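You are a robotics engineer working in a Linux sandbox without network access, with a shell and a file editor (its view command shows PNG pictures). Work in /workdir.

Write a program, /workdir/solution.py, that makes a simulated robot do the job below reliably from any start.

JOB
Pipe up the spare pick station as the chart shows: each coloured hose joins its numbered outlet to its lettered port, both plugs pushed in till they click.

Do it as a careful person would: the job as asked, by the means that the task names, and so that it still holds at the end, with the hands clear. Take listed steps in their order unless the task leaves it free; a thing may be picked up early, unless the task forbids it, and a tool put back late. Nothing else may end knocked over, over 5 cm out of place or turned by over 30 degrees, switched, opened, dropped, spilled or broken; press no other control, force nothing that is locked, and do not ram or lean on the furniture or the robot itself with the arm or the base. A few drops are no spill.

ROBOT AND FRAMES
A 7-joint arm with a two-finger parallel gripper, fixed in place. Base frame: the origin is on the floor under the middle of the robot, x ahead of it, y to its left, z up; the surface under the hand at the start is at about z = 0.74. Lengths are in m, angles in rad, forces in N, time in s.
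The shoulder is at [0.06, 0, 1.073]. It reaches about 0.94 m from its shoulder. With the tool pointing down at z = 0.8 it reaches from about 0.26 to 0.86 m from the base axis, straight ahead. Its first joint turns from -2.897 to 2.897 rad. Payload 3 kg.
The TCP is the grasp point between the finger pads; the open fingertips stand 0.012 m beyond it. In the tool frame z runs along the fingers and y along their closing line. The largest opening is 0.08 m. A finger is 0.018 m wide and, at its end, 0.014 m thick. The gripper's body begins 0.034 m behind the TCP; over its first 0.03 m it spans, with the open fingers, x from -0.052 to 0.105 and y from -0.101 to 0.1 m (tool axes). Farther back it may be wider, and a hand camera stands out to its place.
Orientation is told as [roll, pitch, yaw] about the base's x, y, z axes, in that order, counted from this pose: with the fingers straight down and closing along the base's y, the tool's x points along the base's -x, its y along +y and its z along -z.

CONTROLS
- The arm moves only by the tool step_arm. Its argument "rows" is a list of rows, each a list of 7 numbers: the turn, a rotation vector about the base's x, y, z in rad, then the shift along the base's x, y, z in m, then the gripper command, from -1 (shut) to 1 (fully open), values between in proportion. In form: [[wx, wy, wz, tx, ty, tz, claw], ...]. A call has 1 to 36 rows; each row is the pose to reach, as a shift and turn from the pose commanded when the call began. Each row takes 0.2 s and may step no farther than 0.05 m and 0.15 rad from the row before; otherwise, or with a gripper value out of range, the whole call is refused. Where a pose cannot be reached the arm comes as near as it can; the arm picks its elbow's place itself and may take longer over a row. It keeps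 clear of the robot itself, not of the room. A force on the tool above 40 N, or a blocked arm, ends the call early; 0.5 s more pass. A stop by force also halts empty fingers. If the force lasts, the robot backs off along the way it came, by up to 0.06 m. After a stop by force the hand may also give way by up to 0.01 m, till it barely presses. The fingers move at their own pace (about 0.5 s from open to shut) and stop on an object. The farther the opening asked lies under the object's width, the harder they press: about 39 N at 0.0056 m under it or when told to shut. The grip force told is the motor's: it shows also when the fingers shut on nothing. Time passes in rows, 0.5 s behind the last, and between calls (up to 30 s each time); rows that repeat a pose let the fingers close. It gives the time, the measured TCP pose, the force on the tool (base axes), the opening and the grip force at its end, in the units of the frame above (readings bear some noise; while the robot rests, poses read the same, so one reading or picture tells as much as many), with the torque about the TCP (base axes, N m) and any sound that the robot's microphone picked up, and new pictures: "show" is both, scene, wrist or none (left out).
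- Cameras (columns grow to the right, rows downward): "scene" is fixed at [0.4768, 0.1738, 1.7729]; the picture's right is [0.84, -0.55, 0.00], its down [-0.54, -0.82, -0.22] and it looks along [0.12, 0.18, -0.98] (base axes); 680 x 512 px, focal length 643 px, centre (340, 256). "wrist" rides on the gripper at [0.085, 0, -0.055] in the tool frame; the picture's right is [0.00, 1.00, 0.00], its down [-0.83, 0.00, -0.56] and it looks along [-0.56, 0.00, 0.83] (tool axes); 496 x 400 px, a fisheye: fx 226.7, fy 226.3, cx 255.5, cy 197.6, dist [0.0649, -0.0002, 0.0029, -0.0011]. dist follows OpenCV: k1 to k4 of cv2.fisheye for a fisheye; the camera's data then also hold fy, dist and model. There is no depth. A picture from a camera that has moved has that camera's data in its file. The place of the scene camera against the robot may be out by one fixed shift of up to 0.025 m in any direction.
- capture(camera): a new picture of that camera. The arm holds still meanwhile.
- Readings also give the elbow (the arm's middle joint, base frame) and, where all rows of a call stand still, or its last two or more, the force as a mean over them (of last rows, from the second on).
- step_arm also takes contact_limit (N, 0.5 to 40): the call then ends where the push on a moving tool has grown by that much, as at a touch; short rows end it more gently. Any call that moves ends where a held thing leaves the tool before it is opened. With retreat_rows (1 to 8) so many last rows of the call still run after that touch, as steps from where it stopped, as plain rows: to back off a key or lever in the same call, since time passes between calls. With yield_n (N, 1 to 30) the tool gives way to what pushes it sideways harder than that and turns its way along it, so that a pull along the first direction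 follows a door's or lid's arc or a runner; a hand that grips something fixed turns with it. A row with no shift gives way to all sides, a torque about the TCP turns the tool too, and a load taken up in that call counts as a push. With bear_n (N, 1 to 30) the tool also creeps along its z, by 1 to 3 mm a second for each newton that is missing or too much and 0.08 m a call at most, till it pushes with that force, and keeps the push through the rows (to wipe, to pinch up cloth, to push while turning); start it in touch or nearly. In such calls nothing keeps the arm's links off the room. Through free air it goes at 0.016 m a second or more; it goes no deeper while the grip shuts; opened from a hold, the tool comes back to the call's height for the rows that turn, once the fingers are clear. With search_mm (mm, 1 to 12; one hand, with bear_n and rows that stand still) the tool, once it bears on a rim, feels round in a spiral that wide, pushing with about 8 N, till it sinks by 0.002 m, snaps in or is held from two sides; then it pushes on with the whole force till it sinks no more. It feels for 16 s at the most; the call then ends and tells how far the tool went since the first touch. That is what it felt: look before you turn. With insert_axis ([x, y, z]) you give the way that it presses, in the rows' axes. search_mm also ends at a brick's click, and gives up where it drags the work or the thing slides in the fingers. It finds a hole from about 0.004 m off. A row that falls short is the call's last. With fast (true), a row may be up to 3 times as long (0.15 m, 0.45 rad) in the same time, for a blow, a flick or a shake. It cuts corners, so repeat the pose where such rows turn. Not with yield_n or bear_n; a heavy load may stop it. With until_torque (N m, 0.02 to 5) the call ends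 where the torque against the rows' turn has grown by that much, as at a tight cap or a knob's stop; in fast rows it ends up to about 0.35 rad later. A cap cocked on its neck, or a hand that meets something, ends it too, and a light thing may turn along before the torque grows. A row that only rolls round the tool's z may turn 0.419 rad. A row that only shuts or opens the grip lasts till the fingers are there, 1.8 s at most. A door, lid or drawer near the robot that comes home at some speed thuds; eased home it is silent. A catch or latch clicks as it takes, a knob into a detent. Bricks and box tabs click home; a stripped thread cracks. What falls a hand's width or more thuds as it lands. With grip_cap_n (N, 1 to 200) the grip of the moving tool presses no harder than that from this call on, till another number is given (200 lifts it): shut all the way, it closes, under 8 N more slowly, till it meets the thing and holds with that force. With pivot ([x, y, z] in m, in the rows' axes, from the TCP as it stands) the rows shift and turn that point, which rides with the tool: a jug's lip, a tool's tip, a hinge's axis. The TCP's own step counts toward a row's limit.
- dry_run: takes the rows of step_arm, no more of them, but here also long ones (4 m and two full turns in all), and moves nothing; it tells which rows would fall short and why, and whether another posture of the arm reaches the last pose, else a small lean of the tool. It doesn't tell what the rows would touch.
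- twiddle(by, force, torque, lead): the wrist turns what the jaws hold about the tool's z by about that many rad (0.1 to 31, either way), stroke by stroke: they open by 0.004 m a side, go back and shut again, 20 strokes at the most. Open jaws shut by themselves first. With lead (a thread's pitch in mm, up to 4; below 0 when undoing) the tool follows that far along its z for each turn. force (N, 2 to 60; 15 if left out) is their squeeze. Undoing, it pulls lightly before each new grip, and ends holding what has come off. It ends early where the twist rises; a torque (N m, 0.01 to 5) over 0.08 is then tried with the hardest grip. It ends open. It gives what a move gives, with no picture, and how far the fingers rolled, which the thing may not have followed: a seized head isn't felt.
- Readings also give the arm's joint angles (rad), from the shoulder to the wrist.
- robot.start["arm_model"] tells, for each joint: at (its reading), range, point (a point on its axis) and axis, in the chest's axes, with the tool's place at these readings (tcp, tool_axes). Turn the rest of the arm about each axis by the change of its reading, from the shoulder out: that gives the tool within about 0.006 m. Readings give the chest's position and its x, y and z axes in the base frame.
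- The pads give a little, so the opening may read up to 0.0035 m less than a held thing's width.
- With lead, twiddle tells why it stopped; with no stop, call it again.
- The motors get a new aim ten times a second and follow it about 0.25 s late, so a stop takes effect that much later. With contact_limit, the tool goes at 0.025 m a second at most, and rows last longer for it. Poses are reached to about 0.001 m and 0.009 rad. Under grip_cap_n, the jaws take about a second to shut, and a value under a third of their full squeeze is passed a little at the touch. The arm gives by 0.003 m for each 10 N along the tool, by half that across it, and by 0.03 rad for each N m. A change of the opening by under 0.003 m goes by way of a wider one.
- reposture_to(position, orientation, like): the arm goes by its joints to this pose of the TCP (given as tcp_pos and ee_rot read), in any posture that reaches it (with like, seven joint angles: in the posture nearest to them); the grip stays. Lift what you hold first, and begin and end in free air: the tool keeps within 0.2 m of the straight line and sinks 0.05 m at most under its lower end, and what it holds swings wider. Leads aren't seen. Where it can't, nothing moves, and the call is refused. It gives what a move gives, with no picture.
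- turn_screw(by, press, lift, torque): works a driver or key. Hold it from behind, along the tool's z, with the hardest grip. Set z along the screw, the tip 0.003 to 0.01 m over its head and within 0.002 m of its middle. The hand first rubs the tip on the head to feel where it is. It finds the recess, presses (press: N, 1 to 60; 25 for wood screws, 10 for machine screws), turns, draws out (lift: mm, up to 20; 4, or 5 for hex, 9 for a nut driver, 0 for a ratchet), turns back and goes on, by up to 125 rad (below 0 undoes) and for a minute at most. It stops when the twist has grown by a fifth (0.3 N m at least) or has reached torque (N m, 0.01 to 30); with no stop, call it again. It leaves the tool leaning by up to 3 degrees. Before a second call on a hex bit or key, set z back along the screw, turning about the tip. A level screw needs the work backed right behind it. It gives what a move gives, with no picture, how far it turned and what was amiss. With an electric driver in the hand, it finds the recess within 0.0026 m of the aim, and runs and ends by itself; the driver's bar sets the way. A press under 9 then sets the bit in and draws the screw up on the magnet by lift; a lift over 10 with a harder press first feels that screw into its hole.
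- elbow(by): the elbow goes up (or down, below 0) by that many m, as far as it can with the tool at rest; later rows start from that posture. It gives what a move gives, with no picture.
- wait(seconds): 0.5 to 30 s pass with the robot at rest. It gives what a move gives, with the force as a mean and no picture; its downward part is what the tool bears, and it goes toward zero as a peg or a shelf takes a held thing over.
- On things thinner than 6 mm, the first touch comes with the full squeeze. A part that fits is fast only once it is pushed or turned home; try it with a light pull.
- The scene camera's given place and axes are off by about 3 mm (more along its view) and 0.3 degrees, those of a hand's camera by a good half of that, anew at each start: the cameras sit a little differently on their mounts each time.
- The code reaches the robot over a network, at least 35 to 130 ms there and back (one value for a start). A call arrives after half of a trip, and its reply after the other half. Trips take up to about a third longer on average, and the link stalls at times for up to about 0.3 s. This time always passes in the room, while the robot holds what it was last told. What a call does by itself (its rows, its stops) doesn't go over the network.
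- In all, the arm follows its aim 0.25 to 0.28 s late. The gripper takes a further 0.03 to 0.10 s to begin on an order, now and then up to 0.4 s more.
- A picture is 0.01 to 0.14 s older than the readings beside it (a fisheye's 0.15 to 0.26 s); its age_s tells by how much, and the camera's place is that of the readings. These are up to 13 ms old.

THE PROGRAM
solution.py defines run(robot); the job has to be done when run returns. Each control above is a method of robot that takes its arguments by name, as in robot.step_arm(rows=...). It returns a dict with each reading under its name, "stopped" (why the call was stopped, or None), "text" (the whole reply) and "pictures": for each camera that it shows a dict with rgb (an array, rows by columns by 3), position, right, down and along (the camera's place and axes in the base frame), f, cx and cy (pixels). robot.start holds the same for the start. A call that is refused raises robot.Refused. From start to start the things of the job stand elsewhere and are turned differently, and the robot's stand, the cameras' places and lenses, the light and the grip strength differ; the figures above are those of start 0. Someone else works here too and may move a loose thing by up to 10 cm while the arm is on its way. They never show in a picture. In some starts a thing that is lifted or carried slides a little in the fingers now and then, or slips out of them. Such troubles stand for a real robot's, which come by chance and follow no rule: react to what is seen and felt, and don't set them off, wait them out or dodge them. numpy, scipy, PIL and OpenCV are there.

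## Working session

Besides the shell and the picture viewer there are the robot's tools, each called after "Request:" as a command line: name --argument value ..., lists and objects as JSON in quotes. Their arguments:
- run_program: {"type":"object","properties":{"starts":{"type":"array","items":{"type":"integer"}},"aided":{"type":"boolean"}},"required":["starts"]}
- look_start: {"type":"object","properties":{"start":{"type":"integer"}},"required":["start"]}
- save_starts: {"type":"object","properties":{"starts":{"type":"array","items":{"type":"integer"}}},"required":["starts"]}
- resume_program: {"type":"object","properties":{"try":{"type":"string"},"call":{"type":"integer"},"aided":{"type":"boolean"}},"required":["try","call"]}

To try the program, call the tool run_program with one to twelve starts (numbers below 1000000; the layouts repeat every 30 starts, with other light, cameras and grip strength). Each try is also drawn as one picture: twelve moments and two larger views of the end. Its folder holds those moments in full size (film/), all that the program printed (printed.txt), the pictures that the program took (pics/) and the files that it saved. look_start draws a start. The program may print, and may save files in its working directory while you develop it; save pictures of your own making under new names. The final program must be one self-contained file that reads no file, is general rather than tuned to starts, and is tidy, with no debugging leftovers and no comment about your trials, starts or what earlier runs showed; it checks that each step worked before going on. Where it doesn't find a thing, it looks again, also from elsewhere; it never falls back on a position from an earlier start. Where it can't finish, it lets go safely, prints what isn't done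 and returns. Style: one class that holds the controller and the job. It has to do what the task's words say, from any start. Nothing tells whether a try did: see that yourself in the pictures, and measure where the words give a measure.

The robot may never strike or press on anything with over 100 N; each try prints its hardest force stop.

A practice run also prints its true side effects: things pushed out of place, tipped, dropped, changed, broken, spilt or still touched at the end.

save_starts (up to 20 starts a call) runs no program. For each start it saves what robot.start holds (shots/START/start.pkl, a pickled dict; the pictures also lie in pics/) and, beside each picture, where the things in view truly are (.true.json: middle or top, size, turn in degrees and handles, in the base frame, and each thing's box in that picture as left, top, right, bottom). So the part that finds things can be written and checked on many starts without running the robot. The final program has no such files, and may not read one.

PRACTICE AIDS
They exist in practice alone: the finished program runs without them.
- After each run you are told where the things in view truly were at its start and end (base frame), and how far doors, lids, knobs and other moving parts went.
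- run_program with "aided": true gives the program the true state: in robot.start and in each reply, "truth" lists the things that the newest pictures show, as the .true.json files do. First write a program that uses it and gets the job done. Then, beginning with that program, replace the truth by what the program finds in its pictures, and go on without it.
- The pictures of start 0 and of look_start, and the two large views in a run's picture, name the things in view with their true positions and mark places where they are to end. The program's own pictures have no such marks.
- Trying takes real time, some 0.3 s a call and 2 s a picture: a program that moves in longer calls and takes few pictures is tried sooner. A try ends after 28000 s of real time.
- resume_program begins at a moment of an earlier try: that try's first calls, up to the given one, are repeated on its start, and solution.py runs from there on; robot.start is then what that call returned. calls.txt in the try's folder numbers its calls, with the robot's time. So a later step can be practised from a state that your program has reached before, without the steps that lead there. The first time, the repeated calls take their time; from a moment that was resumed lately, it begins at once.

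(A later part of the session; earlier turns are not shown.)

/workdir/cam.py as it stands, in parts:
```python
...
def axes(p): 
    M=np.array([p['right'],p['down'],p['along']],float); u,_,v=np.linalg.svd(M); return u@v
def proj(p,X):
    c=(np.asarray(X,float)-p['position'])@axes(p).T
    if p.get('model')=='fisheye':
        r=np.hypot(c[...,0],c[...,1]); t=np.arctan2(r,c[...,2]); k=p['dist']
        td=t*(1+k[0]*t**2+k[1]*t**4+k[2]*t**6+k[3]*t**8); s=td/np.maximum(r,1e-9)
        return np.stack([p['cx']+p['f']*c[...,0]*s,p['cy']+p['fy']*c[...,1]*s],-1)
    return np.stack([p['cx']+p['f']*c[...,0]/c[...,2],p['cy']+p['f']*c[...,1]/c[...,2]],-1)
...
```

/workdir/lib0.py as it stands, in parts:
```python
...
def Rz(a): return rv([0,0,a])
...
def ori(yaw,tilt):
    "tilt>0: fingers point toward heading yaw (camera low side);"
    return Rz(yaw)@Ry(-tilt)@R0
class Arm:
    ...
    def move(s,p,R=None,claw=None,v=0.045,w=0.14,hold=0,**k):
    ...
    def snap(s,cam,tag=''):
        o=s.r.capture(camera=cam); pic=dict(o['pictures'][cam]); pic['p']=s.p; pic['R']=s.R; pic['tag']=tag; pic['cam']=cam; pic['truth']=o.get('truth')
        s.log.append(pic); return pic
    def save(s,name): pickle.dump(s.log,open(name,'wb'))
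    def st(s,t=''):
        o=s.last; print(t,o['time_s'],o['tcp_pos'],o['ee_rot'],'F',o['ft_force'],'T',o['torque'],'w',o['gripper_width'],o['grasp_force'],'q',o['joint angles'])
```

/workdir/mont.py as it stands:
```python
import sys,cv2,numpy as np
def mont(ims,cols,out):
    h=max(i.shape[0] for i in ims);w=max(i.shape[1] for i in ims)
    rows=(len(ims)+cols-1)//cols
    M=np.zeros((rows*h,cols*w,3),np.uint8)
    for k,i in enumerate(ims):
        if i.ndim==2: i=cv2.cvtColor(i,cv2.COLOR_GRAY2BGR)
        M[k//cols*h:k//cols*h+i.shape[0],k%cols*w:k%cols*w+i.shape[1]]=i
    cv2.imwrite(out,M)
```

Request:
run_program --starts '[21]' --aided true

```text
start 21: the program ran to its end; ended at 25 s after 29 calls; force stops 0; side effects: red hose b is still touched; picture: runs/005_start21/film.png
truly, at the start (base frame, m): blue air hose middle [0.396, 0.422, 0.743]; blue hose plug middle [0.498, 0.52, 0.746], turned -43.0 degrees; blue hose plug middle [0.302, 0.316, 0.746], turned -43.0 degrees; red air hose middle [0.794, 0.11, 0.743]; red hose plug middle [0.916, 0.182, 0.746], turned -62.0 degrees; red hose plug middle [0.667, 0.048, 0.746], turned -62.0 degrees; green air hose middle [0.453, 0.492, 0.744]; green hose plug middle [0.548, 0.597, 0.746], turned -41.0 degrees; green hose plug middle [0.373, 0.377, 0.746], turned -33.0 degrees; yellow air hose middle [0.688, 0.128, 0.743]; yellow hose plug middle [0.763, 0.248, 0.746], turned -34.0 degrees; yellow hose plug middle [0.606, 0.013, 0.746], turned -34.0 degrees; black air hose middle [0.412, 0.516, 0.743]; black hose plug middle [0.512, 0.617, 0.746], turned -43.0 degrees; black hose plug middle [0.319, 0.409, 0.746], turned -43.0 degrees
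truly, at the end (base frame, m): blue air hose middle [0.396, 0.422, 0.743]; blue hose plug middle [0.498, 0.52, 0.746], turned -43.0 degrees; red air hose middle [0.732, 0.065, 0.801]; red hose plug middle [0.684, 0.028, 0.746], turned -57.0 degrees; red hose plug middle [0.68, 0.055, 0.81], turned -39.0 degrees; green air hose middle [0.453, 0.492, 0.744]; green hose plug middle [0.548, 0.597, 0.746], turned -41.0 degrees; yellow air hose middle [0.688, 0.128, 0.743]; yellow hose plug middle [0.763, 0.248, 0.746], turned -34.0 degrees; yellow hose plug middle [0.606, 0.013, 0.746], turned -33.0 degrees; black air hose middle [0.412, 0.516, 0.743]; black hose plug middle [0.512, 0.617, 0.746], turned -43.0 degrees; temperature logger middle [0.852, -0.088, 0.749], turned 35.0 degrees; control box middle [0.788, -0.152, 0.765], turned -48.0 degrees; shipping label middle [1.008, -0.039, 0.815], turned -45.0 degrees; primer box middle [0.926, -0.184, 0.765], turned -50.0 degrees
e': [0.396, 0.422, 0.743], 'corners': [[0.314, 0.33, 0.745], [0.314, 0.33, 0.745], [0.485, 0.507, 0.745], [0.485, 0.507, 0.745]], 'top_z': 0.745}, {'name': 'blue hose plug', 'centre': [0.498, 0.52, 0.746], 'size': [0.012, 0.012, 0.039], 'yaw': -43.0, 'tilt': 90, 'foo
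 3.6 [0.7032, 0.0883, 0.8241] [-0.012, 0.752, 0.461] F [-1.3, -0.5, 0.5] T [-0.02, -0.03, -0.01] w 0.0324 0.0 q [0.281, 1.4, -0.29, 0.435, 0.051, 2.039, -0.337]
 5.2 [0.6711, 0.0505, 0.7645] [-0.002, 0.791, 0.483] F [0.9, 0.5, 0.2] T [-0.02, -0.03, 0.0] w 0.0324 0.1 q [0.326, 1.192, -0.284, 1.005, 0.002, 1.714, -0.372]
STOP stopped in row 1: the force on the tool changed by as much as was asked; the commanded pose now lies on the row's line, as far along as the tool got
touch 6.6 [0.6724, 0.05, 0.7551] [0.007, 0.78, 0.499] F [0.1, -0.7, -0.1] T [-0.03, 0.0, 0.01] w 0.0322 0.1 q [0.321, 1.206, -0.279, 1.002, 0.002, 1.693, -0.379]
 7.3 [0.6716, 0.0496, 0.756] [-0.003, 0.789, 0.483] F [0.0, 0.1, 0.6] T [0.01, -0.01, 0.0] w 0.0323 0.1 q [0.321, 1.211, -0.281, 0.99, 0.002, 1.707, -0.37]
grip 8.7 [0.6716, 0.0496, 0.7561] [-0.003, 0.789, 0.483] F [0.0, 0.3, -0.8] T [0.01, -0.03, -0.03] w 0.0103 19.7 q [0.321, 1.211, -0.281, 0.99, 0.002, 1.707, -0.37]
 9.9 [0.6714, 0.0495, 0.8054] [-0.004, 0.787, 0.483] F [-1.2, -0.1, -0.4] T [0.0, -0.01, 0.01] w 0.0103 20.1 q [0.333, 1.103, -0.288, 1.061, -0.016, 1.742, -0.382]
 12.0 [0.6717, 0.0493, 0.8256] [0.0, 0.0, 0.492] F [0.0, -0.4, 0.0] T [0.01, 0.0, 0.01] w 0.0103 20.2 q [0.279, 0.565, -0.201, 1.969, 0.182, 0.625, -0.531]
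 14.1 [0.6714, 0.0488, 0.8261] [0.0, -0.789, 0.49] F [0.3, 0.5, -0.4] T [0.0, 0.0, 0.01] w 0.0103 20.5 q [-0.89, 0.984, 1.03, 2.271, 0.489, -0.459, -1.401]
 15.3 [0.6713, 0.0491, 0.9056] [0.0, -0.787, 0.489] F [0.6, 0.3, 0.0] T [0.0, 0.0, 0.0] w 0.0103 20.0 q [-0.949, 0.721, 1.117, 2.332, 0.588, -0.318, -1.306]
 16.6 [0.6714, 0.0496, 0.9854] [0.0, -0.787, 0.49] F [-0.2, 0.0, -0.4] T [0.0, 0.0, 0.0] w 0.0103 19.8 q [-1.072, 0.457, 1.244, 2.349, 0.654, -0.119, -1.197]
 17.8 [0.671, 0.0488, 1.0668] [0.002, -0.789, 0.491] F [0.0, 0.2, 0.4] T [0.01, 0.0, -0.06] w 0.0103 20.1 q [-1.389, 0.187, 1.538, 2.302, 0.822, 0.143, -1.192]
 23.0 [0.6711, 0.05, 0.9249] [0.0, -0.789, 0.491] F [0.3, 0.7, -0.1] T [0.01, -0.01, -0.03] w 0.0103 19.9 q [-0.97, 0.661, 1.148, 2.337, 0.639, -0.278, -1.309]
 24.4 [0.6712, 0.0501, 0.8147] [0.0, -0.789, 0.491] F [0.1, -0.3, -0.6] T [0.02, -0.02, -0.01] w 0.0103 20.5 q [-0.885, 1.026, 1.025, 2.258, 0.485, -0.48, -1.428]
```

```bash
cd /workdir; cat > show.py <<'E'
import sys,pickle,cv2,glob
from mont import mont
# show.py run cam cols crop(x0,y0,x1,y1) scale [idx...]
run=glob.glob('runs/%s*'%sys.argv[1])[0]
L=[p for p in pickle.load(open(run+'/log.pkl','rb')) if p['cam']==sys.argv[2]]
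cols=int(sys.argv[3]); x0,y0,x1,y1=map(int,sys.argv[4].split(',')); sc=float(sys.argv[5])
idx=[int(x) for x in sys.argv[6:]] or range(len(L))
ims=[]
for k in idx:
    i=cv2.resize(cv2.cvtColor(L[k]['rgb'],cv2.COLOR_RGB2BGR)[y0:y1,x0:x1],None,fx=sc,fy=sc,interpolation=cv2.INTER_CUBIC)
    cv2.putText(i,'%d %s'%(k,L[k].get('tag','')),(4,16),0,0.55,(0,255,255),1); ims.append(i)
mont(ims,cols,'v/%s.png'%('a' if sys.argv[2]=='scene' else 'b')); print(len(L))
E
python3 show.py 005 scene 4 250,100,680,512 1; python3 show.py 005 wrist 3 130,130,380,360 2
```

```text
10
5
```

View /workdir/v/a.png

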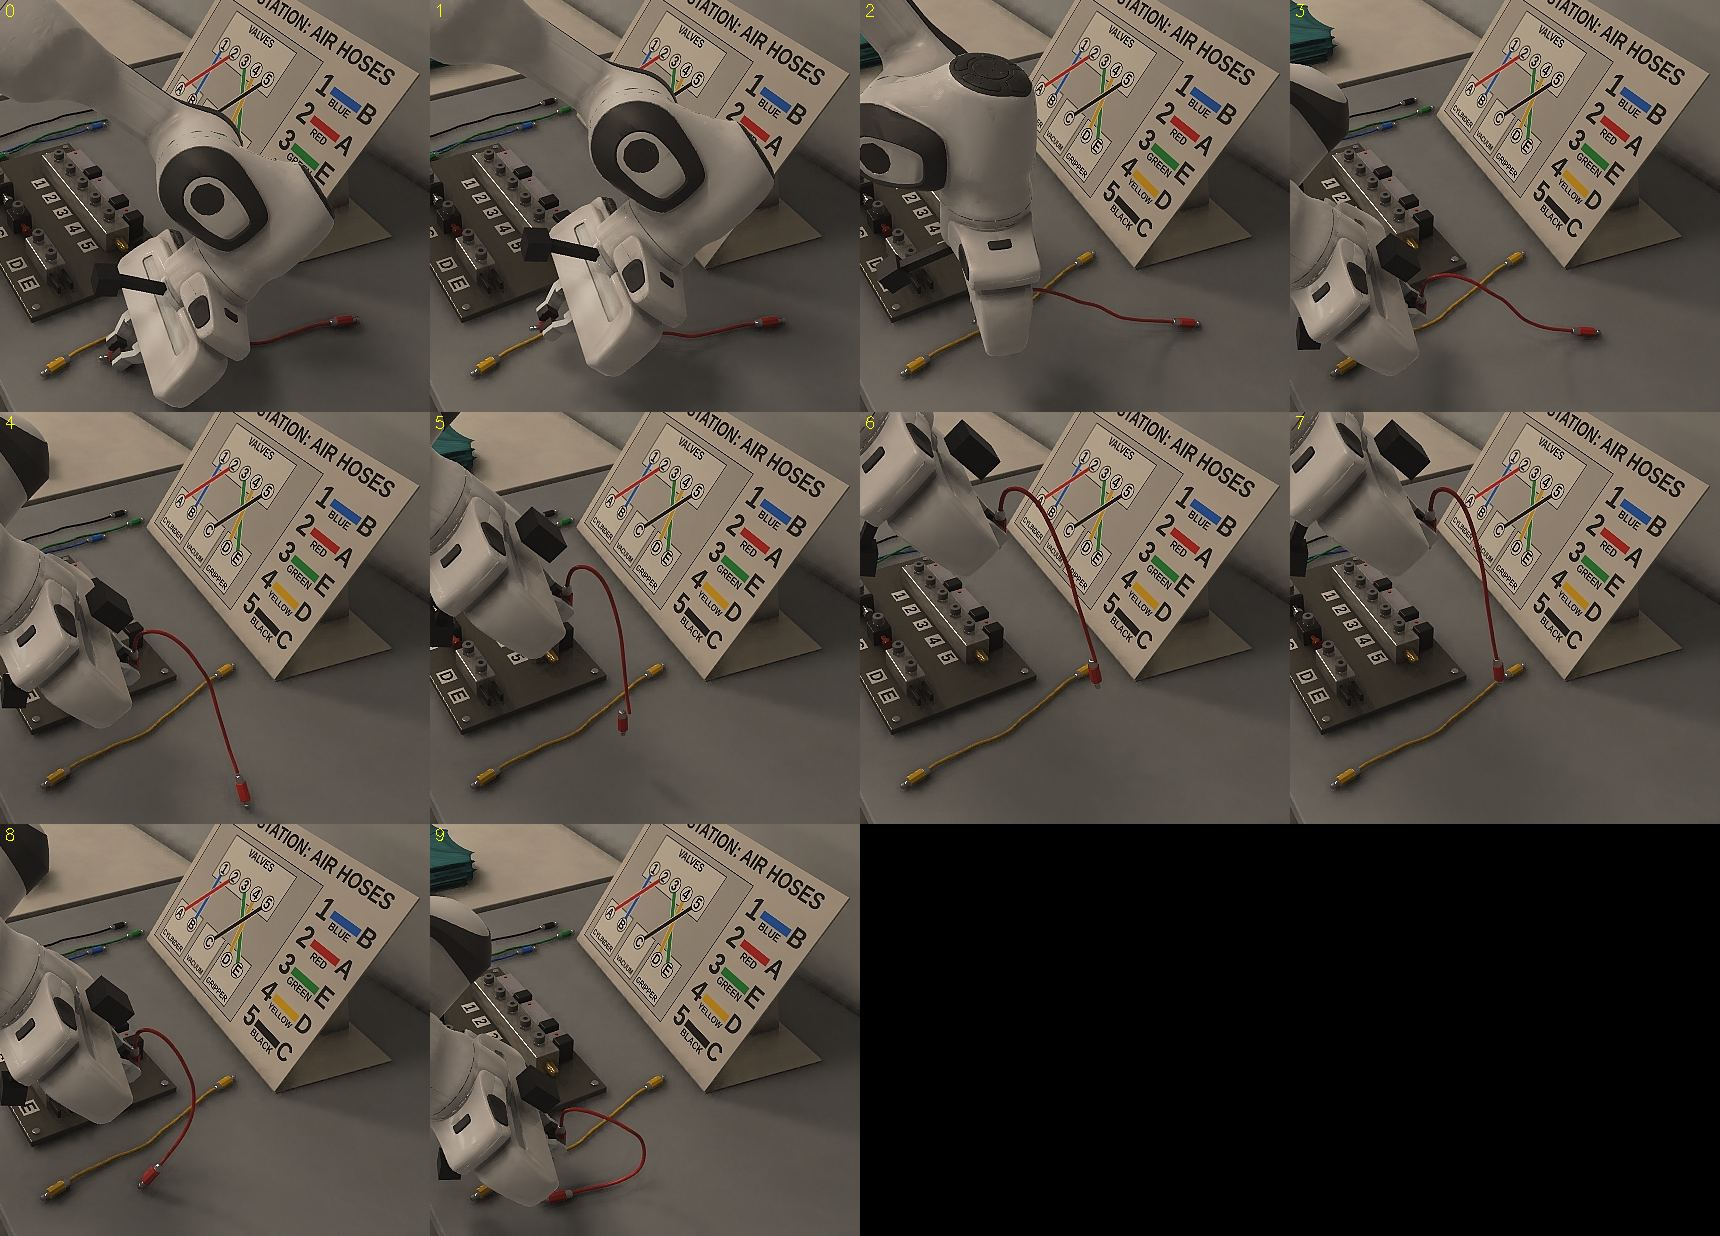

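View /workdir/v/b.png

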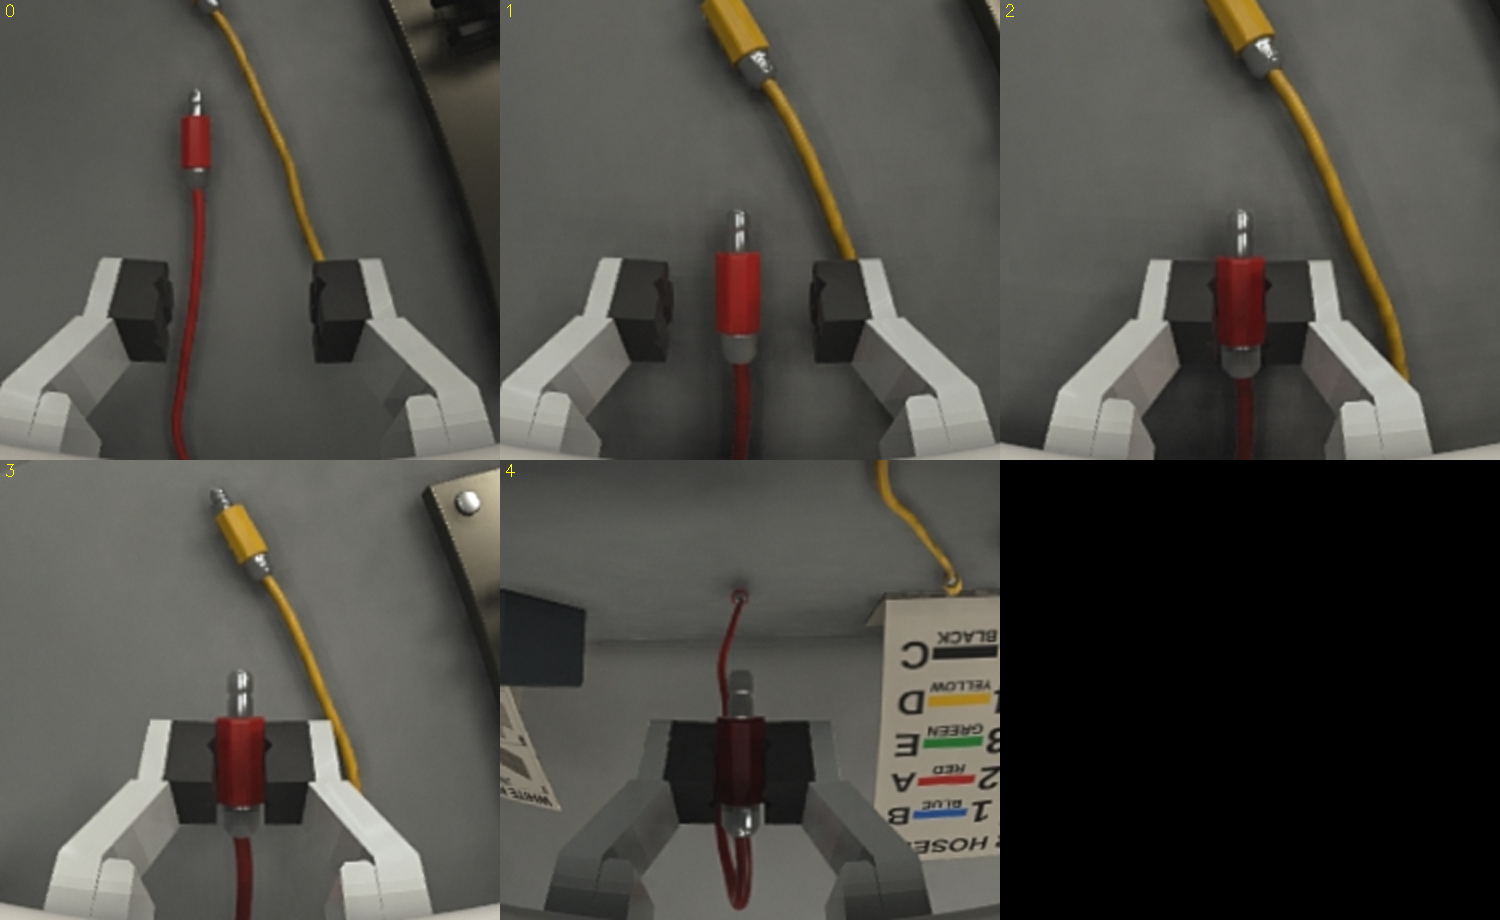

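```bash
cd /workdir
cat > pl1.py <<'E'
from cam import *
from mont import mont
import time
LAB=np.array([[-.08,.016],[-.04,.016],[0,.016],[.04,.016],[.08,.016],[-.13,-.083],[-.075,-.083],[0,-.083],[.07,-.083],[.11,-.083]])
def flat(p,x0,y0,n,m,res,z):
    X=np.stack(np.broadcast_arrays(x0+res*np.arange(n)[None,:],y0+res*np.arange(m)[:,None],z),-1)
    uv=proj(p,X).astype(np.float32); front=((X-p['position'])@np.array(p['along']))>0.02
    h,w=p['rgb'].shape[:2]
    ok=front&(uv[...,0]>0)&(uv[...,0]<w-1)&(uv[...,1]>0)&(uv[...,1]<h-1)
    return cv2.remap(p['rgb'],uv[...,0],uv[...,1],cv2.INTER_LINEAR),ok
def ring(r0,r1,res):
    n=int(r1/res)+1; y,x=np.mgrid[-n:n+1,-n:n+1]*res; r=np.hypot(x,y); k=((r>=r0)&(r<=r1)).astype(np.float32); return k/k.sum()
def coarse(p):
    res=0.002; x0,y0=0.1,-0.3
    im,ok=flat(p,x0,y0,450,520,res,0.751)
    g=np.log(im.astype(np.float32).min(2)+12)
    a=cv2.filter2D(g,-1,ring(0.006,0.0105,res)); b=cv2.filter2D(g,-1,ring(0.0145,0.018,res))
    r=np.clip(a-b,-0.3,0.6)*ok
    best=(-9,)
    for yaw in np.radians(np.arange(-180,180,2.)):
        c,s=np.cos(yaw),np.sin(yaw); P=LAB@np.array([[c,s],[-s,c]])/res
        S=np.zeros_like(r)
        for q in P: S+=np.roll(r,(-int(round(q[1])),-int(round(q[0]))),(0,1))
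        i=np.unravel_index(S.argmax(),S.shape)
        if S[i]>best[0]: best=(S[i],x0+i[1]*res,y0+i[0]*res,yaw)
    return best
if __name__=='__main__':
  out={}
  for s in range(30):
    d=pickle.load(open(f'shots/{s}/start.pkl','rb')); t=time.time()
    a=coarse(d['pictures']['scene']); b=coarse(d['pictures']['wrist'])
    print(s,'%.2f %.3f %.3f %.0f'%(*a[:3],np.degrees(a[3])),' | %.2f %.3f %.3f %.0f'%(*b[:3],np.degrees(b[3])),'%.1f'%(time.time()-t))
    out[s]=(a,b)
  pickle.dump(out,open('coarse.pkl','wb'))
E
python3 pl1.py
```

```text
0 5.38 0.582 0.344 -46  | 6.00 0.578 0.328 -46 0.5
1 5.79 0.542 0.348 -44  | 5.80 0.548 0.362 -46 0.5
2 5.94 0.456 0.250 -46  | 5.11 0.440 0.258 -46 0.5
3 5.16 0.506 0.336 -46  | 5.78 0.508 0.326 -46 0.5
4 6.00 0.452 0.334 -46  | 3.94 0.442 0.326 -46 0.5
5 4.08 0.442 0.176 -44  | 5.30 0.442 0.182 -46 0.5
6 4.66 0.522 0.256 -46  | 4.68 0.506 0.256 -46 0.5
7 6.00 0.532 0.180 -46  | 5.59 0.512 0.186 -46 0.5
8 5.79 0.488 0.144 -46  | 5.61 0.474 0.148 -46 0.5
9 3.70 0.666 0.644 -60  | 5.71 0.438 0.188 -44 0.5
10 6.00 0.394 0.310 -46  | 5.95 0.404 0.288 -46 0.5
11 6.00 0.488 0.230 -46  | 5.70 0.478 0.222 -46 0.5
12 5.77 0.414 0.202 -46  | 4.59 0.402 0.220 -44 0.5
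13 5.29 0.536 0.284 -44  | 5.76 0.544 0.290 -46 0.5
14 4.89 0.502 0.328 -46  | 5.92 0.514 0.322 -46 0.5
15 4.40 0.536 0.276 -46  | 5.89 0.548 0.292 -46 0.5
16 5.93 0.432 0.202 -46  | 4.34 0.438 0.184 -46 0.5
17 6.00 0.448 0.180 -46  | 4.65 0.440 0.190 -46 0.5
18 5.86 0.416 0.296 -46  | 4.56 0.406 0.286 -46 0.5
19 6.00 0.436 0.202 -46  | 5.55 0.438 0.182 -46 0.5
20 5.25 0.506 0.172 -46  | 5.90 0.512 0.184 -46 0.5
21 5.48 0.518 0.252 -44  | 5.93 0.510 0.252 -46 0.5
22 5.53 0.434 0.174 -46  | 4.44 0.442 0.186 -46 0.5
23 5.42 0.442 0.258 -46  | 4.79 0.438 0.258 -44 0.5
24 5.41 0.394 0.210 -46  | 5.29 0.406 0.222 -44 0.5
25 6.00 0.446 0.346 -46  | 5.05 0.442 0.324 -46 0.5
26 5.78 0.500 0.332 -46  | 5.78 0.510 0.324 -46 0.5
27 6.00 0.496 0.322 -46  | 5.52 0.508 0.322 -46 0.5
28 5.75 0.472 0.280 -46  | 5.82 0.474 0.290 -44 0.5
29 6.00 0.508 0.334 -46  | 5.53 0.508 0.324 -46 0.5
```

```bash
cd /workdir; cat > solution.py <<'E'
import sys; sys.path.insert(0,'/workdir')
from lib0 import *
from pl1 import coarse
def run(robot):
    a=Arm(robot)
    b=coarse(robot.start['pictures']['wrist']); print(b)
    c=np.array([b[1],b[2],0.77]); hd=np.arctan2(c[1],c[0]-0.06); P=Rz(b[3])
    for u,v,h,t,y in [(0,0,0.28,-0.3,0),(-.25,0,0.28,-0.3,0),(-.05,0,0.2,-0.2,1.3),(0,0.0,0.2,0.0,2.0),(0,0.0,0.17,0,0.8),(0,0,0.17,-0.3,0),(0,0,0.17,0.1,0),(0,0,0.17,0,-0.8),(0.05,0,0.2,-0.2,-1.3),(.25,0,0.28,-0.3,0)]:
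        R=ori(hd+y,t); along=R@np.array([-0.56,0,0.83]); cam=c+P@[u,v,0]-along*h
        p=cam-R@np.array([0.085,0,-0.055]); p[2]=max(p[2],0.86)
        a.move(p,R,hold=2); a.st(); a.snap('wrist','plate')
    a.save('log.pkl')
E
```

```text
(no output)
```

Request:
run_program --starts '[0,12,16]'

```text
start 0: the program ran to its end; ended at 24 s after 20 calls; force stops 0; side effects: none; picture: runs/006_start0/film.png
truly, at the start (base frame, m): blue air hose middle [0.406, 0.483, 0.745]; blue hose plug middle [0.499, 0.589, 0.746], turned -42.0 degrees; blue hose plug middle [0.332, 0.363, 0.746], turned -29.0 degrees; red air hose middle [0.821, 0.116, 0.743]; red hose plug middle [0.902, 0.232, 0.746], turned -37.0 degrees; red hose plug middle [0.733, 0.005, 0.746], turned -37.0 degrees; green air hose middle [0.384, 0.62, 0.743]; green hose plug middle [0.488, 0.716, 0.746], turned -45.0 degrees; green hose plug middle [0.287, 0.517, 0.746], turned -45.0 degrees; yellow air hose middle [0.749, 0.232, 0.743]; yellow hose plug middle [0.816, 0.357, 0.746], turned -30.0 degrees; yellow hose plug middle [0.673, 0.112, 0.746], turned -30.0 degrees; black air hose middle [0.459, 0.516, 0.743]; black hose plug middle [0.593, 0.562, 0.746], turned -67.0 degrees; black hose plug middle [0.326, 0.466, 0.746], turned -71.0 degrees
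truly, at the end (base frame, m): blue air hose middle [0.406, 0.483, 0.745]; blue hose plug middle [0.499, 0.589, 0.746], turned -42.0 degrees; blue hose plug middle [0.332, 0.363, 0.746], turned -29.0 degrees; red air hose middle [0.821, 0.116, 0.743]; red hose plug middle [0.902, 0.232, 0.746], turned -37.0 degrees; red hose plug middle [0.733, 0.005, 0.746], turned -37.0 degrees; green air hose middle [0.384, 0.62, 0.743]; green hose plug middle [0.488, 0.716, 0.746], turned -45.0 degrees; green hose plug middle [0.287, 0.517, 0.746], turned -45.0 degrees; yellow air hose middle [0.749, 0.232, 0.743]; yellow hose plug middle [0.816, 0.357, 0.746], turned -30.0 degrees; yellow hose plug middle [0.673, 0.112, 0.746], turned -30.0 degrees; black air hose middle [0.459, 0.516, 0.743]; black hose plug middle [0.593, 0.562, 0.746], turned -67.0 degrees; black hose plug middle [0.326, 0.466, 0.746], turned -71.0 degrees; control box middle [0.859, -0.081, 0.765], turned -48.0 degrees
(np.float32(5.9995522), np.float64(0.5780000000000001), np.float64(0.328), np.float64(-0.8028514559173916))
 2.4 [0.564, 0.3192, 0.9617] [0.0, 0.304, 0.562] F [-1.0, 0.4, 0.6] T [-0.02, -0.01, 0.01] w 0.0797 0.0 q [0.681, 0.436, -0.134, 1.714, 0.054, 1.299, -0.033]
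 4.7 [0.3942, 0.4973, 0.9643] [0.0, 0.293, 0.569] F [0.0, 0.4, -0.3] T [-0.01, 0.0, -0.01] w 0.0797 0.0 q [0.955, 0.417, -0.009, 1.735, 0.115, 1.265, 0.328]
 7.7 [0.5409, 0.3628, 0.8775] [0.003, 0.202, 1.864] F [0.1, 0.6, 0.5] T [-0.02, 0.01, 0.02] w 0.0797 0.2 q [0.663, 0.459, 0.024, 1.948, -0.267, 0.833, -0.99]
 9.9 [0.6013, 0.3134, 0.8837] [-0.005, 0.0, 2.562] F [0.7, 0.7, 0.0] T [0.0, -0.03, -0.02] w 0.0797 0.0 q [0.358, 0.475, 0.176, 1.93, -0.117, 0.742, -1.962]
 12.8 [0.575, 0.3166, 0.8605] [0.002, -0.004, 1.363] F [0.0, 0.5, 0.0] T [0.0, -0.01, -0.01] w 0.0797 0.1 q [0.56, 0.463, -0.009, 2.016, 0.012, 0.663, -0.822]
 15.2 [0.591, 0.3364, 0.858] [0.005, 0.304, 0.568] F [0.2, -0.3, 0.6] T [-0.02, -0.01, -0.01] w 0.0797 0.0 q [0.698, 0.679, -0.162, 1.606, 0.112, 1.171, -0.07]
 16.8 [0.5628, 0.3193, 0.8596] [-0.005, -0.099, 0.565] F [1.2, 0.6, -0.1] T [0.0, -0.01, -0.03] w 0.0797 0.1 q [0.733, 0.424, -0.162, 2.126, 0.124, 0.501, -0.082]
 19.1 [0.5686, 0.3286, 0.8601] [0.0, -0.004, -0.236] F [0.2, -0.7, 0.5] T [-0.04, -0.02, -0.02] w 0.0797 0.0 q [0.866, 0.485, -0.298, 2.009, 0.218, 0.675, 0.665]
 20.9 [0.608, 0.2962, 0.8859] [-0.002, 0.204, -0.736] F [0.7, 0.3, 0.5] T [-0.01, 0.0, -0.02] w 0.0797 0.1 q [0.737, 0.518, -0.311, 1.854, 0.435, 0.918, 0.908]
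 23.9 [0.7408, 0.1376, 0.9611] [0.004, 0.302, 0.564] F [0.6, -0.1, -0.2] T [0.02, 0.02, -0.02] w 0.0797 0.1 q [0.386, 0.785, -0.25, 1.161, 0.068, 1.496, -0.394]

start 12: the program ran to its end; ended at 25 s after 20 calls; force stops 0; side effects: none; picture: runs/006_start12/film.png
truly, at the start (base frame, m): blue air hose middle [0.255, 0.399, 0.743]; blue hose plug middle [0.358, 0.497, 0.746], turned -44.0 degrees; blue hose plug middle [0.159, 0.295, 0.746], turned -45.0 degrees; red air hose middle [0.69, 0.089, 0.743]; red hose plug middle [0.811, 0.163, 0.746], turned -61.0 degrees; red hose plug middle [0.564, 0.024, 0.746], turned -61.0 degrees; green air hose middle [0.255, 0.517, 0.743]; green hose plug middle [0.348, 0.624, 0.746], turned -39.0 degrees; green hose plug middle [0.169, 0.404, 0.746], turned -39.0 degrees; yellow air hose middle [0.591, 0.123, 0.743]; yellow hose plug middle [0.685, 0.229, 0.746], turned -44.0 degrees; yellow hose plug middle [0.49, 0.024, 0.746], turned -44.0 degrees; black air hose middle [0.237, 0.439, 0.743]; black hose plug middle [0.333, 0.543, 0.746], turned -41.0 degrees; black hose plug middle [0.148, 0.329, 0.746], turned -41.0 degrees; piping chart middle [0.67, 0.463, 0.873], turned -44.0 degrees
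truly, at the end (base frame, m): blue air hose middle [0.255, 0.399, 0.743]; blue hose plug middle [0.358, 0.497, 0.746], turned -44.0 degrees; blue hose plug middle [0.159, 0.295, 0.746], turned -45.0 degrees; red air hose middle [0.69, 0.089, 0.743]; red hose plug middle [0.811, 0.163, 0.746], turned -61.0 degrees; red hose plug middle [0.564, 0.024, 0.746], turned -61.0 degrees; green air hose middle [0.255, 0.517, 0.743]; green hose plug middle [0.348, 0.624, 0.746], turned -39.0 degrees; green hose plug middle [0.169, 0.404, 0.746], turned -39.0 degrees; yellow air hose middle [0.591, 0.123, 0.743]; yellow hose plug middle [0.685, 0.229, 0.746], turned -44.0 degrees; yellow hose plug middle [0.49, 0.024, 0.746], turned -44.0 degrees; black air hose middle [0.237, 0.439, 0.743]; black hose plug middle [0.333, 0.543, 0.746], turned -41.0 degrees; black hose plug middle [0.148, 0.329, 0.746], turned -41.0 degrees; control box middle [0.682, -0.187, 0.765], turned -48.0 degrees
(np.float32(4.593089), np.float64(0.402), np.float64(0.22000000000000003), np.float64(-0.767944870877505))
 2.6 [0.391, 0.2117, 0.9615] [0.003, 0.3, 0.574] F [-0.2, -0.9, 0.7] T [0.05, 0.02, -0.01] w 0.0799 0.0 q [0.815, -0.138, -0.246, 2.487, -0.033, 1.089, 0.024]
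 4.9 [0.2057, 0.383, 0.9593] [-0.002, 0.3, 0.569] F [-0.4, 0.3, 0.3] T [-0.02, 0.01, 0.03] w 0.0799 0.0 q [1.063, -0.108, 0.084, 2.471, 0.197, 1.042, 0.454]
 8.0 [0.3658, 0.2517, 0.885] [0.0, 0.199, 1.867] F [0.0, 0.2, 0.0] T [0.01, 0.02, 0.01] w 0.0799 0.1 q [0.852, -0.047, -0.126, 2.674, -0.325, 0.625, -0.869]
 10.3 [0.426, 0.2052, 0.8812] [-0.003, 0.004, 2.578] F [-0.5, -0.5, 0.2] T [0.04, 0.0, -0.02] w 0.0799 0.0 q [0.771, -0.01, -0.26, 2.669, -0.007, 0.478, -2.061]
 13.2 [0.3997, 0.2101, 0.8598] [0.0, -0.004, 1.372] F [0.3, -0.1, 0.1] T [-0.02, -0.05, -0.01] w 0.0799 0.0 q [0.768, 0.01, -0.213, 2.731, 0.012, 0.396, -0.829]
 15.7 [0.4168, 0.2285, 0.8605] [0.0, 0.304, 0.567] F [0.6, -0.1, 0.8] T [0.02, -0.01, 0.02] w 0.0799 0.0 q [0.785, 0.168, -0.213, 2.436, 0.049, 0.843, -0.033]
 17.4 [0.3851, 0.21, 0.8594] [0.0, -0.103, 0.572] F [0.3, 0.7, 1.0] T [0.02, -0.01, -0.04] w 0.0799 0.0 q [0.784, -0.031, -0.216, 2.833, -0.028, 0.236, 0.021]
 19.6 [0.3919, 0.2227, 0.8588] [-0.002, 0.002, -0.229] F [0.2, 0.2, 0.3] T [0.0, 0.01, 0.0] w 0.0799 0.1 q [0.764, 0.014, -0.173, 2.728, 0.007, 0.401, 0.813]
 21.6 [0.4335, 0.1883, 0.8852] [0.002, 0.199, -0.725] F [-1.5, 1.1, 0.5] T [0.0, -0.01, -0.03] w 0.0799 0.0 q [0.672, 0.007, -0.243, 2.604, 0.314, 0.635, 0.89]
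 24.7 [0.5703, 0.0356, 0.9603] [0.004, 0.299, 0.567] F [-0.7, -0.1, 0.4] T [0.02, -0.03, -0.02] w 0.0799 0.0 q [0.51, 0.19, -0.412, 2.107, -0.061, 1.129, -0.44]

start 16: the program ran to its end; ended at 25 s after 20 calls; force stops 0; side effects: none; picture: runs/006_start16/film.png
truly, at the start (base frame, m): blue air hose middle [0.332, 0.375, 0.743]; blue hose plug middle [0.421, 0.486, 0.746], turned -37.0 degrees; blue hose plug middle [0.242, 0.266, 0.746], turned -46.0 degrees; red air hose middle [0.67, -0.03, 0.743]; red hose plug middle [0.732, 0.098, 0.746], turned -28.0 degrees; red hose plug middle [0.6, -0.152, 0.746], turned -28.0 degrees; green air hose middle [0.299, 0.505, 0.743]; green hose plug middle [0.403, 0.6, 0.746], turned -45.0 degrees; green hose plug middle [0.201, 0.402, 0.746], turned -46.0 degrees; yellow air hose middle [0.609, 0.07, 0.743]; yellow hose plug middle [0.694, 0.184, 0.746], turned -39.0 degrees; yellow hose plug middle [0.517, -0.037, 0.746], turned -39.0 degrees; black air hose middle [0.368, 0.433, 0.746]; black hose plug middle [0.5, 0.478, 0.746], turned -74.0 degrees; black hose plug middle [0.255, 0.352, 0.746], turned -49.0 degrees; piping chart middle [0.77, 0.355, 0.873], turned -54.0 degrees
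truly, at the end (base frame, m): blue air hose middle [0.332, 0.375, 0.743]; blue hose plug middle [0.421, 0.486, 0.746], turned -37.0 degrees; blue hose plug middle [0.242, 0.266, 0.746], turned -46.0 degrees; red air hose middle [0.67, -0.03, 0.743]; red hose plug middle [0.732, 0.098, 0.746], turned -28.0 degrees; red hose plug middle [0.6, -0.152, 0.746], turned -28.0 degrees; green air hose middle [0.299, 0.505, 0.743]; green hose plug middle [0.403, 0.6, 0.746], turned -45.0 degrees; green hose plug middle [0.201, 0.402, 0.746], turned -46.0 degrees; yellow air hose middle [0.609, 0.07, 0.743]; yellow hose plug middle [0.694, 0.184, 0.746], turned -39.0 degrees; yellow hose plug middle [0.517, -0.037, 0.746], turned -39.0 degrees; black air hose middle [0.368, 0.433, 0.746]; black hose plug middle [0.5, 0.478, 0.746], turned -74.0 degrees; black hose plug middle [0.255, 0.352, 0.746], turned -49.0 degrees; control box middle [0.718, -0.223, 0.765], turned -48.0 degrees
(np.float32(4.3399262), np.float64(0.43800000000000006), np.float64(0.184), np.float64(-0.8028514559173916))
 2.0 [0.4237, 0.1763, 0.9601] [0.003, 0.3, 0.456] F [0.1, 0.1, 0.8] T [0.0, 0.01, 0.01] w 0.08 0.0 q [0.361, -0.099, 0.089, 2.45, 0.012, 1.091, -0.014]
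 4.4 [0.2494, 0.3568, 0.9591] [0.0, 0.3, 0.454] F [1.1, 0.0, -0.2] T [-0.02, 0.0, 0.02] w 0.08 0.1 q [0.628, -0.134, 0.393, 2.489, 0.241, 1.047, 0.408]
 7.6 [0.4041, 0.2156, 0.8856] [0.002, 0.202, 1.751] F [0.3, -0.4, -0.3] T [0.0, -0.01, 0.02] w 0.08 0.0 q [0.436, -0.024, 0.162, 2.642, -0.307, 0.632, -0.892]
 10.0 [0.46, 0.1672, 0.8818] [-0.003, -0.002, 2.456] F [-0.1, 0.3, -0.6] T [-0.03, 0.01, 0.01] w 0.08 0.1 q [0.342, 0.023, 0.054, 2.623, 0.003, 0.494, -2.063]
 13.0 [0.4339, 0.1742, 0.8599] [-0.005, 0.0, 1.248] F [0.1, 0.3, 0.4] T [-0.04, 0.0, 0.02] w 0.08 0.1 q [0.382, 0.038, 0.054, 2.691, -0.012, 0.408, -0.801]
 15.7 [0.4518, 0.1918, 0.8598] [0.0, 0.3, 0.452] F [0.0, -0.7, 0.1] T [0.01, 0.01, -0.03] w 0.08 0.0 q [0.431, 0.194, 0.023, 2.396, -0.005, 0.852, 0.005]
 17.4 [0.4215, 0.1754, 0.861] [0.003, -0.101, 0.454] F [0.0, -0.4, -0.3] T [0.02, 0.01, 0.0] w 0.08 0.3 q [0.424, -0.002, 0.028, 2.787, 0.012, 0.255, -0.012]
 19.9 [0.4284, 0.1869, 0.86] [0.002, 0.0, -0.349] F [0.2, -0.1, 1.5] T [0.02, -0.01, 0.03] w 0.08 0.0 q [0.438, 0.04, 0.031, 2.69, -0.003, 0.412, 0.82]
 22.0 [0.4694, 0.1516, 0.8839] [0.0, 0.199, -0.846] F [0.1, 0.7, 0.0] T [0.03, 0.01, 0.03] w 0.08 0.2 q [0.346, 0.054, -0.028, 2.548, 0.311, 0.642, 0.906]
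 25.2 [0.5971, -0.0031, 0.9601] [-0.002, 0.306, 0.454] F [-0.3, -0.3, -0.1] T [0.03, -0.01, 0.0] w 0.08 0.1 q [0.206, 0.253, -0.182, 2.0, -0.089, 1.171, -0.384]
```

```bash
cd /workdir; cat > ba.py <<'E'
from cam import *
from pl1 import coarse,LAB
from scipy.optimize import least_squares
from scipy.spatial.transform import Rotation as Rot
import glob,sys
def Rz(a): return Rot.from_rotvec([0,0,a]).as_matrix()
res=0.0004
def kern(kind):
    n=int(0.0145/res) if kind=='l' else int(0.007/res)
    y,x=np.mgrid[-n:n+1,-n:n+1]*res
    if kind=='l':
        m=np.maximum(abs(x),abs(y)); a=(m>0.009)&(m<=0.011); b=(m>0.011)&(m<0.013)
    else:
        r=np.hypot(x,y); b=r<0.003; a=(r>0.0035)&(r<0.0058)
    return (a/a.sum()-b/b.sum()).astype(np.float32)
def meas(p,X,P,kind,rad):
    k=kern(kind); n=k.shape[0]//2+int(rad/res)
    y,x=np.mgrid[-n:n+1,-n:n+1]*res
    G=X+x[...,None]*P[:,0]+y[...,None]*P[:,1]
    uv=proj(p,G).astype(np.float32)
    if uv.min()<2 or uv[...,0].max()>493 or uv[...,1].max()>330: return None
    g=cv2.remap(p['rgb'].astype(np.float32).mean(2),uv[...,0],uv[...,1],cv2.INTER_CUBIC)
    S=cv2.matchTemplate(g,k,cv2.TM_CCOEFF_NORMED); R=cv2.matchTemplate(g,k,cv2.TM_CCORR)
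    j,i=np.unravel_index(R.argmax(),R.shape)
    if min(i,j)<1 or max(i,j)>R.shape[0]-2: return None
    if R[j,i]/g.mean()<0.25: return None
    dx=0.5*(R[j,i-1]-R[j,i+1])/(R[j,i-1]-2*R[j,i]+R[j,i+1]); dy=0.5*(R[j-1,i]-R[j+1,i])/(R[j-1,i]-2*R[j,i]+R[j+1,i])
    c=R.shape[0]//2
    return proj(p,X+(i+dx-c)*res*P[:,0]+(j+dy-c)*res*P[:,1])
def corr(p,e):
    A=axes(p); q=dict(p); q['position']=p['position']+A.T@e[:3]; A2=Rot.from_rotvec(e[3:]).as_matrix()@A
    q['right'],q['down'],q['along']=A2; return q
M=np.array([[*l,0.751] for l in LAB]+[[u,0.05,0.80] for u in (-.08,-.04,0,.04,.08)]+[[u,-0.05,0.795] for u in (-.13,-.075,0,.07,.11)])
runs=[pickle.load(open(f,'rb')) for f in sorted(glob.glob('runs/006*/log.pkl'))]
pose=[np.array(coarse(L[0])[1:]) for L in runs]; E=[np.zeros(6) for L in runs]
for it in range(4):
    obs=[]
    for r,L in enumerate(runs):
        P=Rz(pose[r][2]); o=np.array([*pose[r][:2],0])
        for v,p in enumerate(L):
            q=corr(p,E[r])
            for k in range(20):
                m=meas(q,o+P@M[k],P,'l' if k<10 else 'h',0.006 if it<2 else 0.003)
                if m is not None: obs.append((r,v,k,m))
    def f(x):
        Mx=x[27:].reshape(20,3); out=[]
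        for r,L in enumerate(runs):
            ps=x[r*9:r*9+3]; e=x[r*9+3:r*9+9]; W=Mx@Rz(ps[2]).T+[ps[0],ps[1],0]
            U=[proj(corr(p,e),W) for p in L]
            out+=[U[v][k]-m for rr,v,k,m in obs if rr==r]
        return np.concatenate([np.ravel(out),1e4*np.array([Mx[12,0],Mx[12,1]-0.05,Mx[0,1]-Mx[4,1]])])
    x=np.concatenate([np.r_[pose[r],E[r]] for r in range(3)]+[M.ravel()])
    s=least_squares(f,x,loss='cauchy',f_scale=0.4,x_scale=0.001); x=s.x
    M=x[27:].reshape(20,3); pose=[x[r*9:r*9+3] for r in range(3)]; E=[x[r*9+3:r*9+9] for r in range(3)]
    e=np.linalg.norm(s.fun[:-3].reshape(-1,2),axis=1); ks=np.array([o[2] for o in obs])
    print(len(obs),np.median(e[ks<10]),np.median(e[ks>=10]),(e>1).mean())
print(M); print(np.array(pose)); print(np.array(E))
for r in range(3):
  for v in range(10):
    d=np.array([s.fun[2*i:2*i+2] for i,o in enumerate(obs) if o[0]==r and o[1]==v]); print(r,v,len(d),np.median(d,0),end=' | ')
pickle.dump((M,pose,E),open('ba.pkl','wb'))
E
python3 ba.py
```

```text
510 0.16651560284810563 0.21714769288479174 0.047058823529411764
521 0.16605669607137108 0.21089562980161033 0.044145873320537425
522 0.1660875578055407 0.20761004502207184 0.034482758620689655
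522 0.16589490859962017 0.20820008598194767 0.034482758620689655
[[-0.0799  0.017   0.7503]
 [-0.04    0.017   0.7502]
 [ 0.0001  0.017   0.7502]
 [ 0.0401  0.017   0.7503]
 [ 0.08    0.017   0.7503]
 [-0.13   -0.0829  0.7502]
 [-0.075  -0.0829  0.75  ]
 [ 0.0001 -0.0829  0.7501]
 [ 0.0701 -0.0829  0.7501]
 [ 0.1101 -0.083   0.7501]
 [-0.0801  0.05    0.7994]
 [-0.04    0.05    0.7993]
 [ 0.      0.05    0.7993]
 [ 0.04    0.05    0.7993]
 [ 0.08    0.0499  0.7994]
 [-0.1301 -0.05    0.7973]
 [-0.0751 -0.05    0.7972]
 [-0.     -0.05    0.7911]
 [ 0.0699 -0.0501  0.7933]
 [ 0.11   -0.05    0.7932]]
[[ 0.5814  0.3273 -0.7861]
 [ 0.4053  0.2216 -0.7854]
 [ 0.4404  0.1857 -0.7852]]
[[-0.0012  0.0008 -0.0002  0.0017  0.0027 -0.0011]
 [-0.0004  0.0009  0.0028  0.0019 -0.0002 -0.0032]
 [ 0.0016  0.0008  0.0033  0.002   0.0018 -0.0008]]
0 0 20 [ 0.0528 -0.1993] | 0 1 19 [0.0575 0.1674] | 0 2 13 [ 0.1246 -0.2112] | 0 3 12 [-0.102  -0.1768] | 0 4 19 [0.1758 0.0194] | 0 5 17 [-0.0292  0.1261] | 0 6 20 [-0.0295  0.1213] | 0 7 16 [ 0.0438 -0.0296] | 0 8 16 [-0.1427 -0.0418] | 0 9 19 [-0.0806  0.1588] | 1 0 20 [ 0.1102 -0.0713] | 1 1 20 [-0.084   0.1141] | 1 2 15 [-0.0005  0.0116] | 1 3 13 [-0.0123  0.0904] | 1 4 19 [-0.0649  0.0042] | 1 5 18 [ 0.061  -0.0547] | 1 6 20 [ 0.1094 -0.0708] | 1 7 17 [-0.2157 -0.1009] | 1 8 16 [1.2524 1.3399] | 1 9 19 [0.0021 0.0414] | 2 0 20 [ 0.3204 -0.0139] | 2 1 18 [-0.0607  0.0914] | 2 2 15 [-0.214  -0.1063] | 2 3 13 [-0.0164  0.0646] | 2 4 19 [ 0.3259 -0.177 ] | 2 5 18 [ 0.1068 -0.0791] | 2 6 20 [-0.159   0.1565] | 2 7 16 [-0.1135  0.0724] | 2 8 16 [ 0.0401 -0.0573] | 2 9 19 [-0.0412  0.0843] | 
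```

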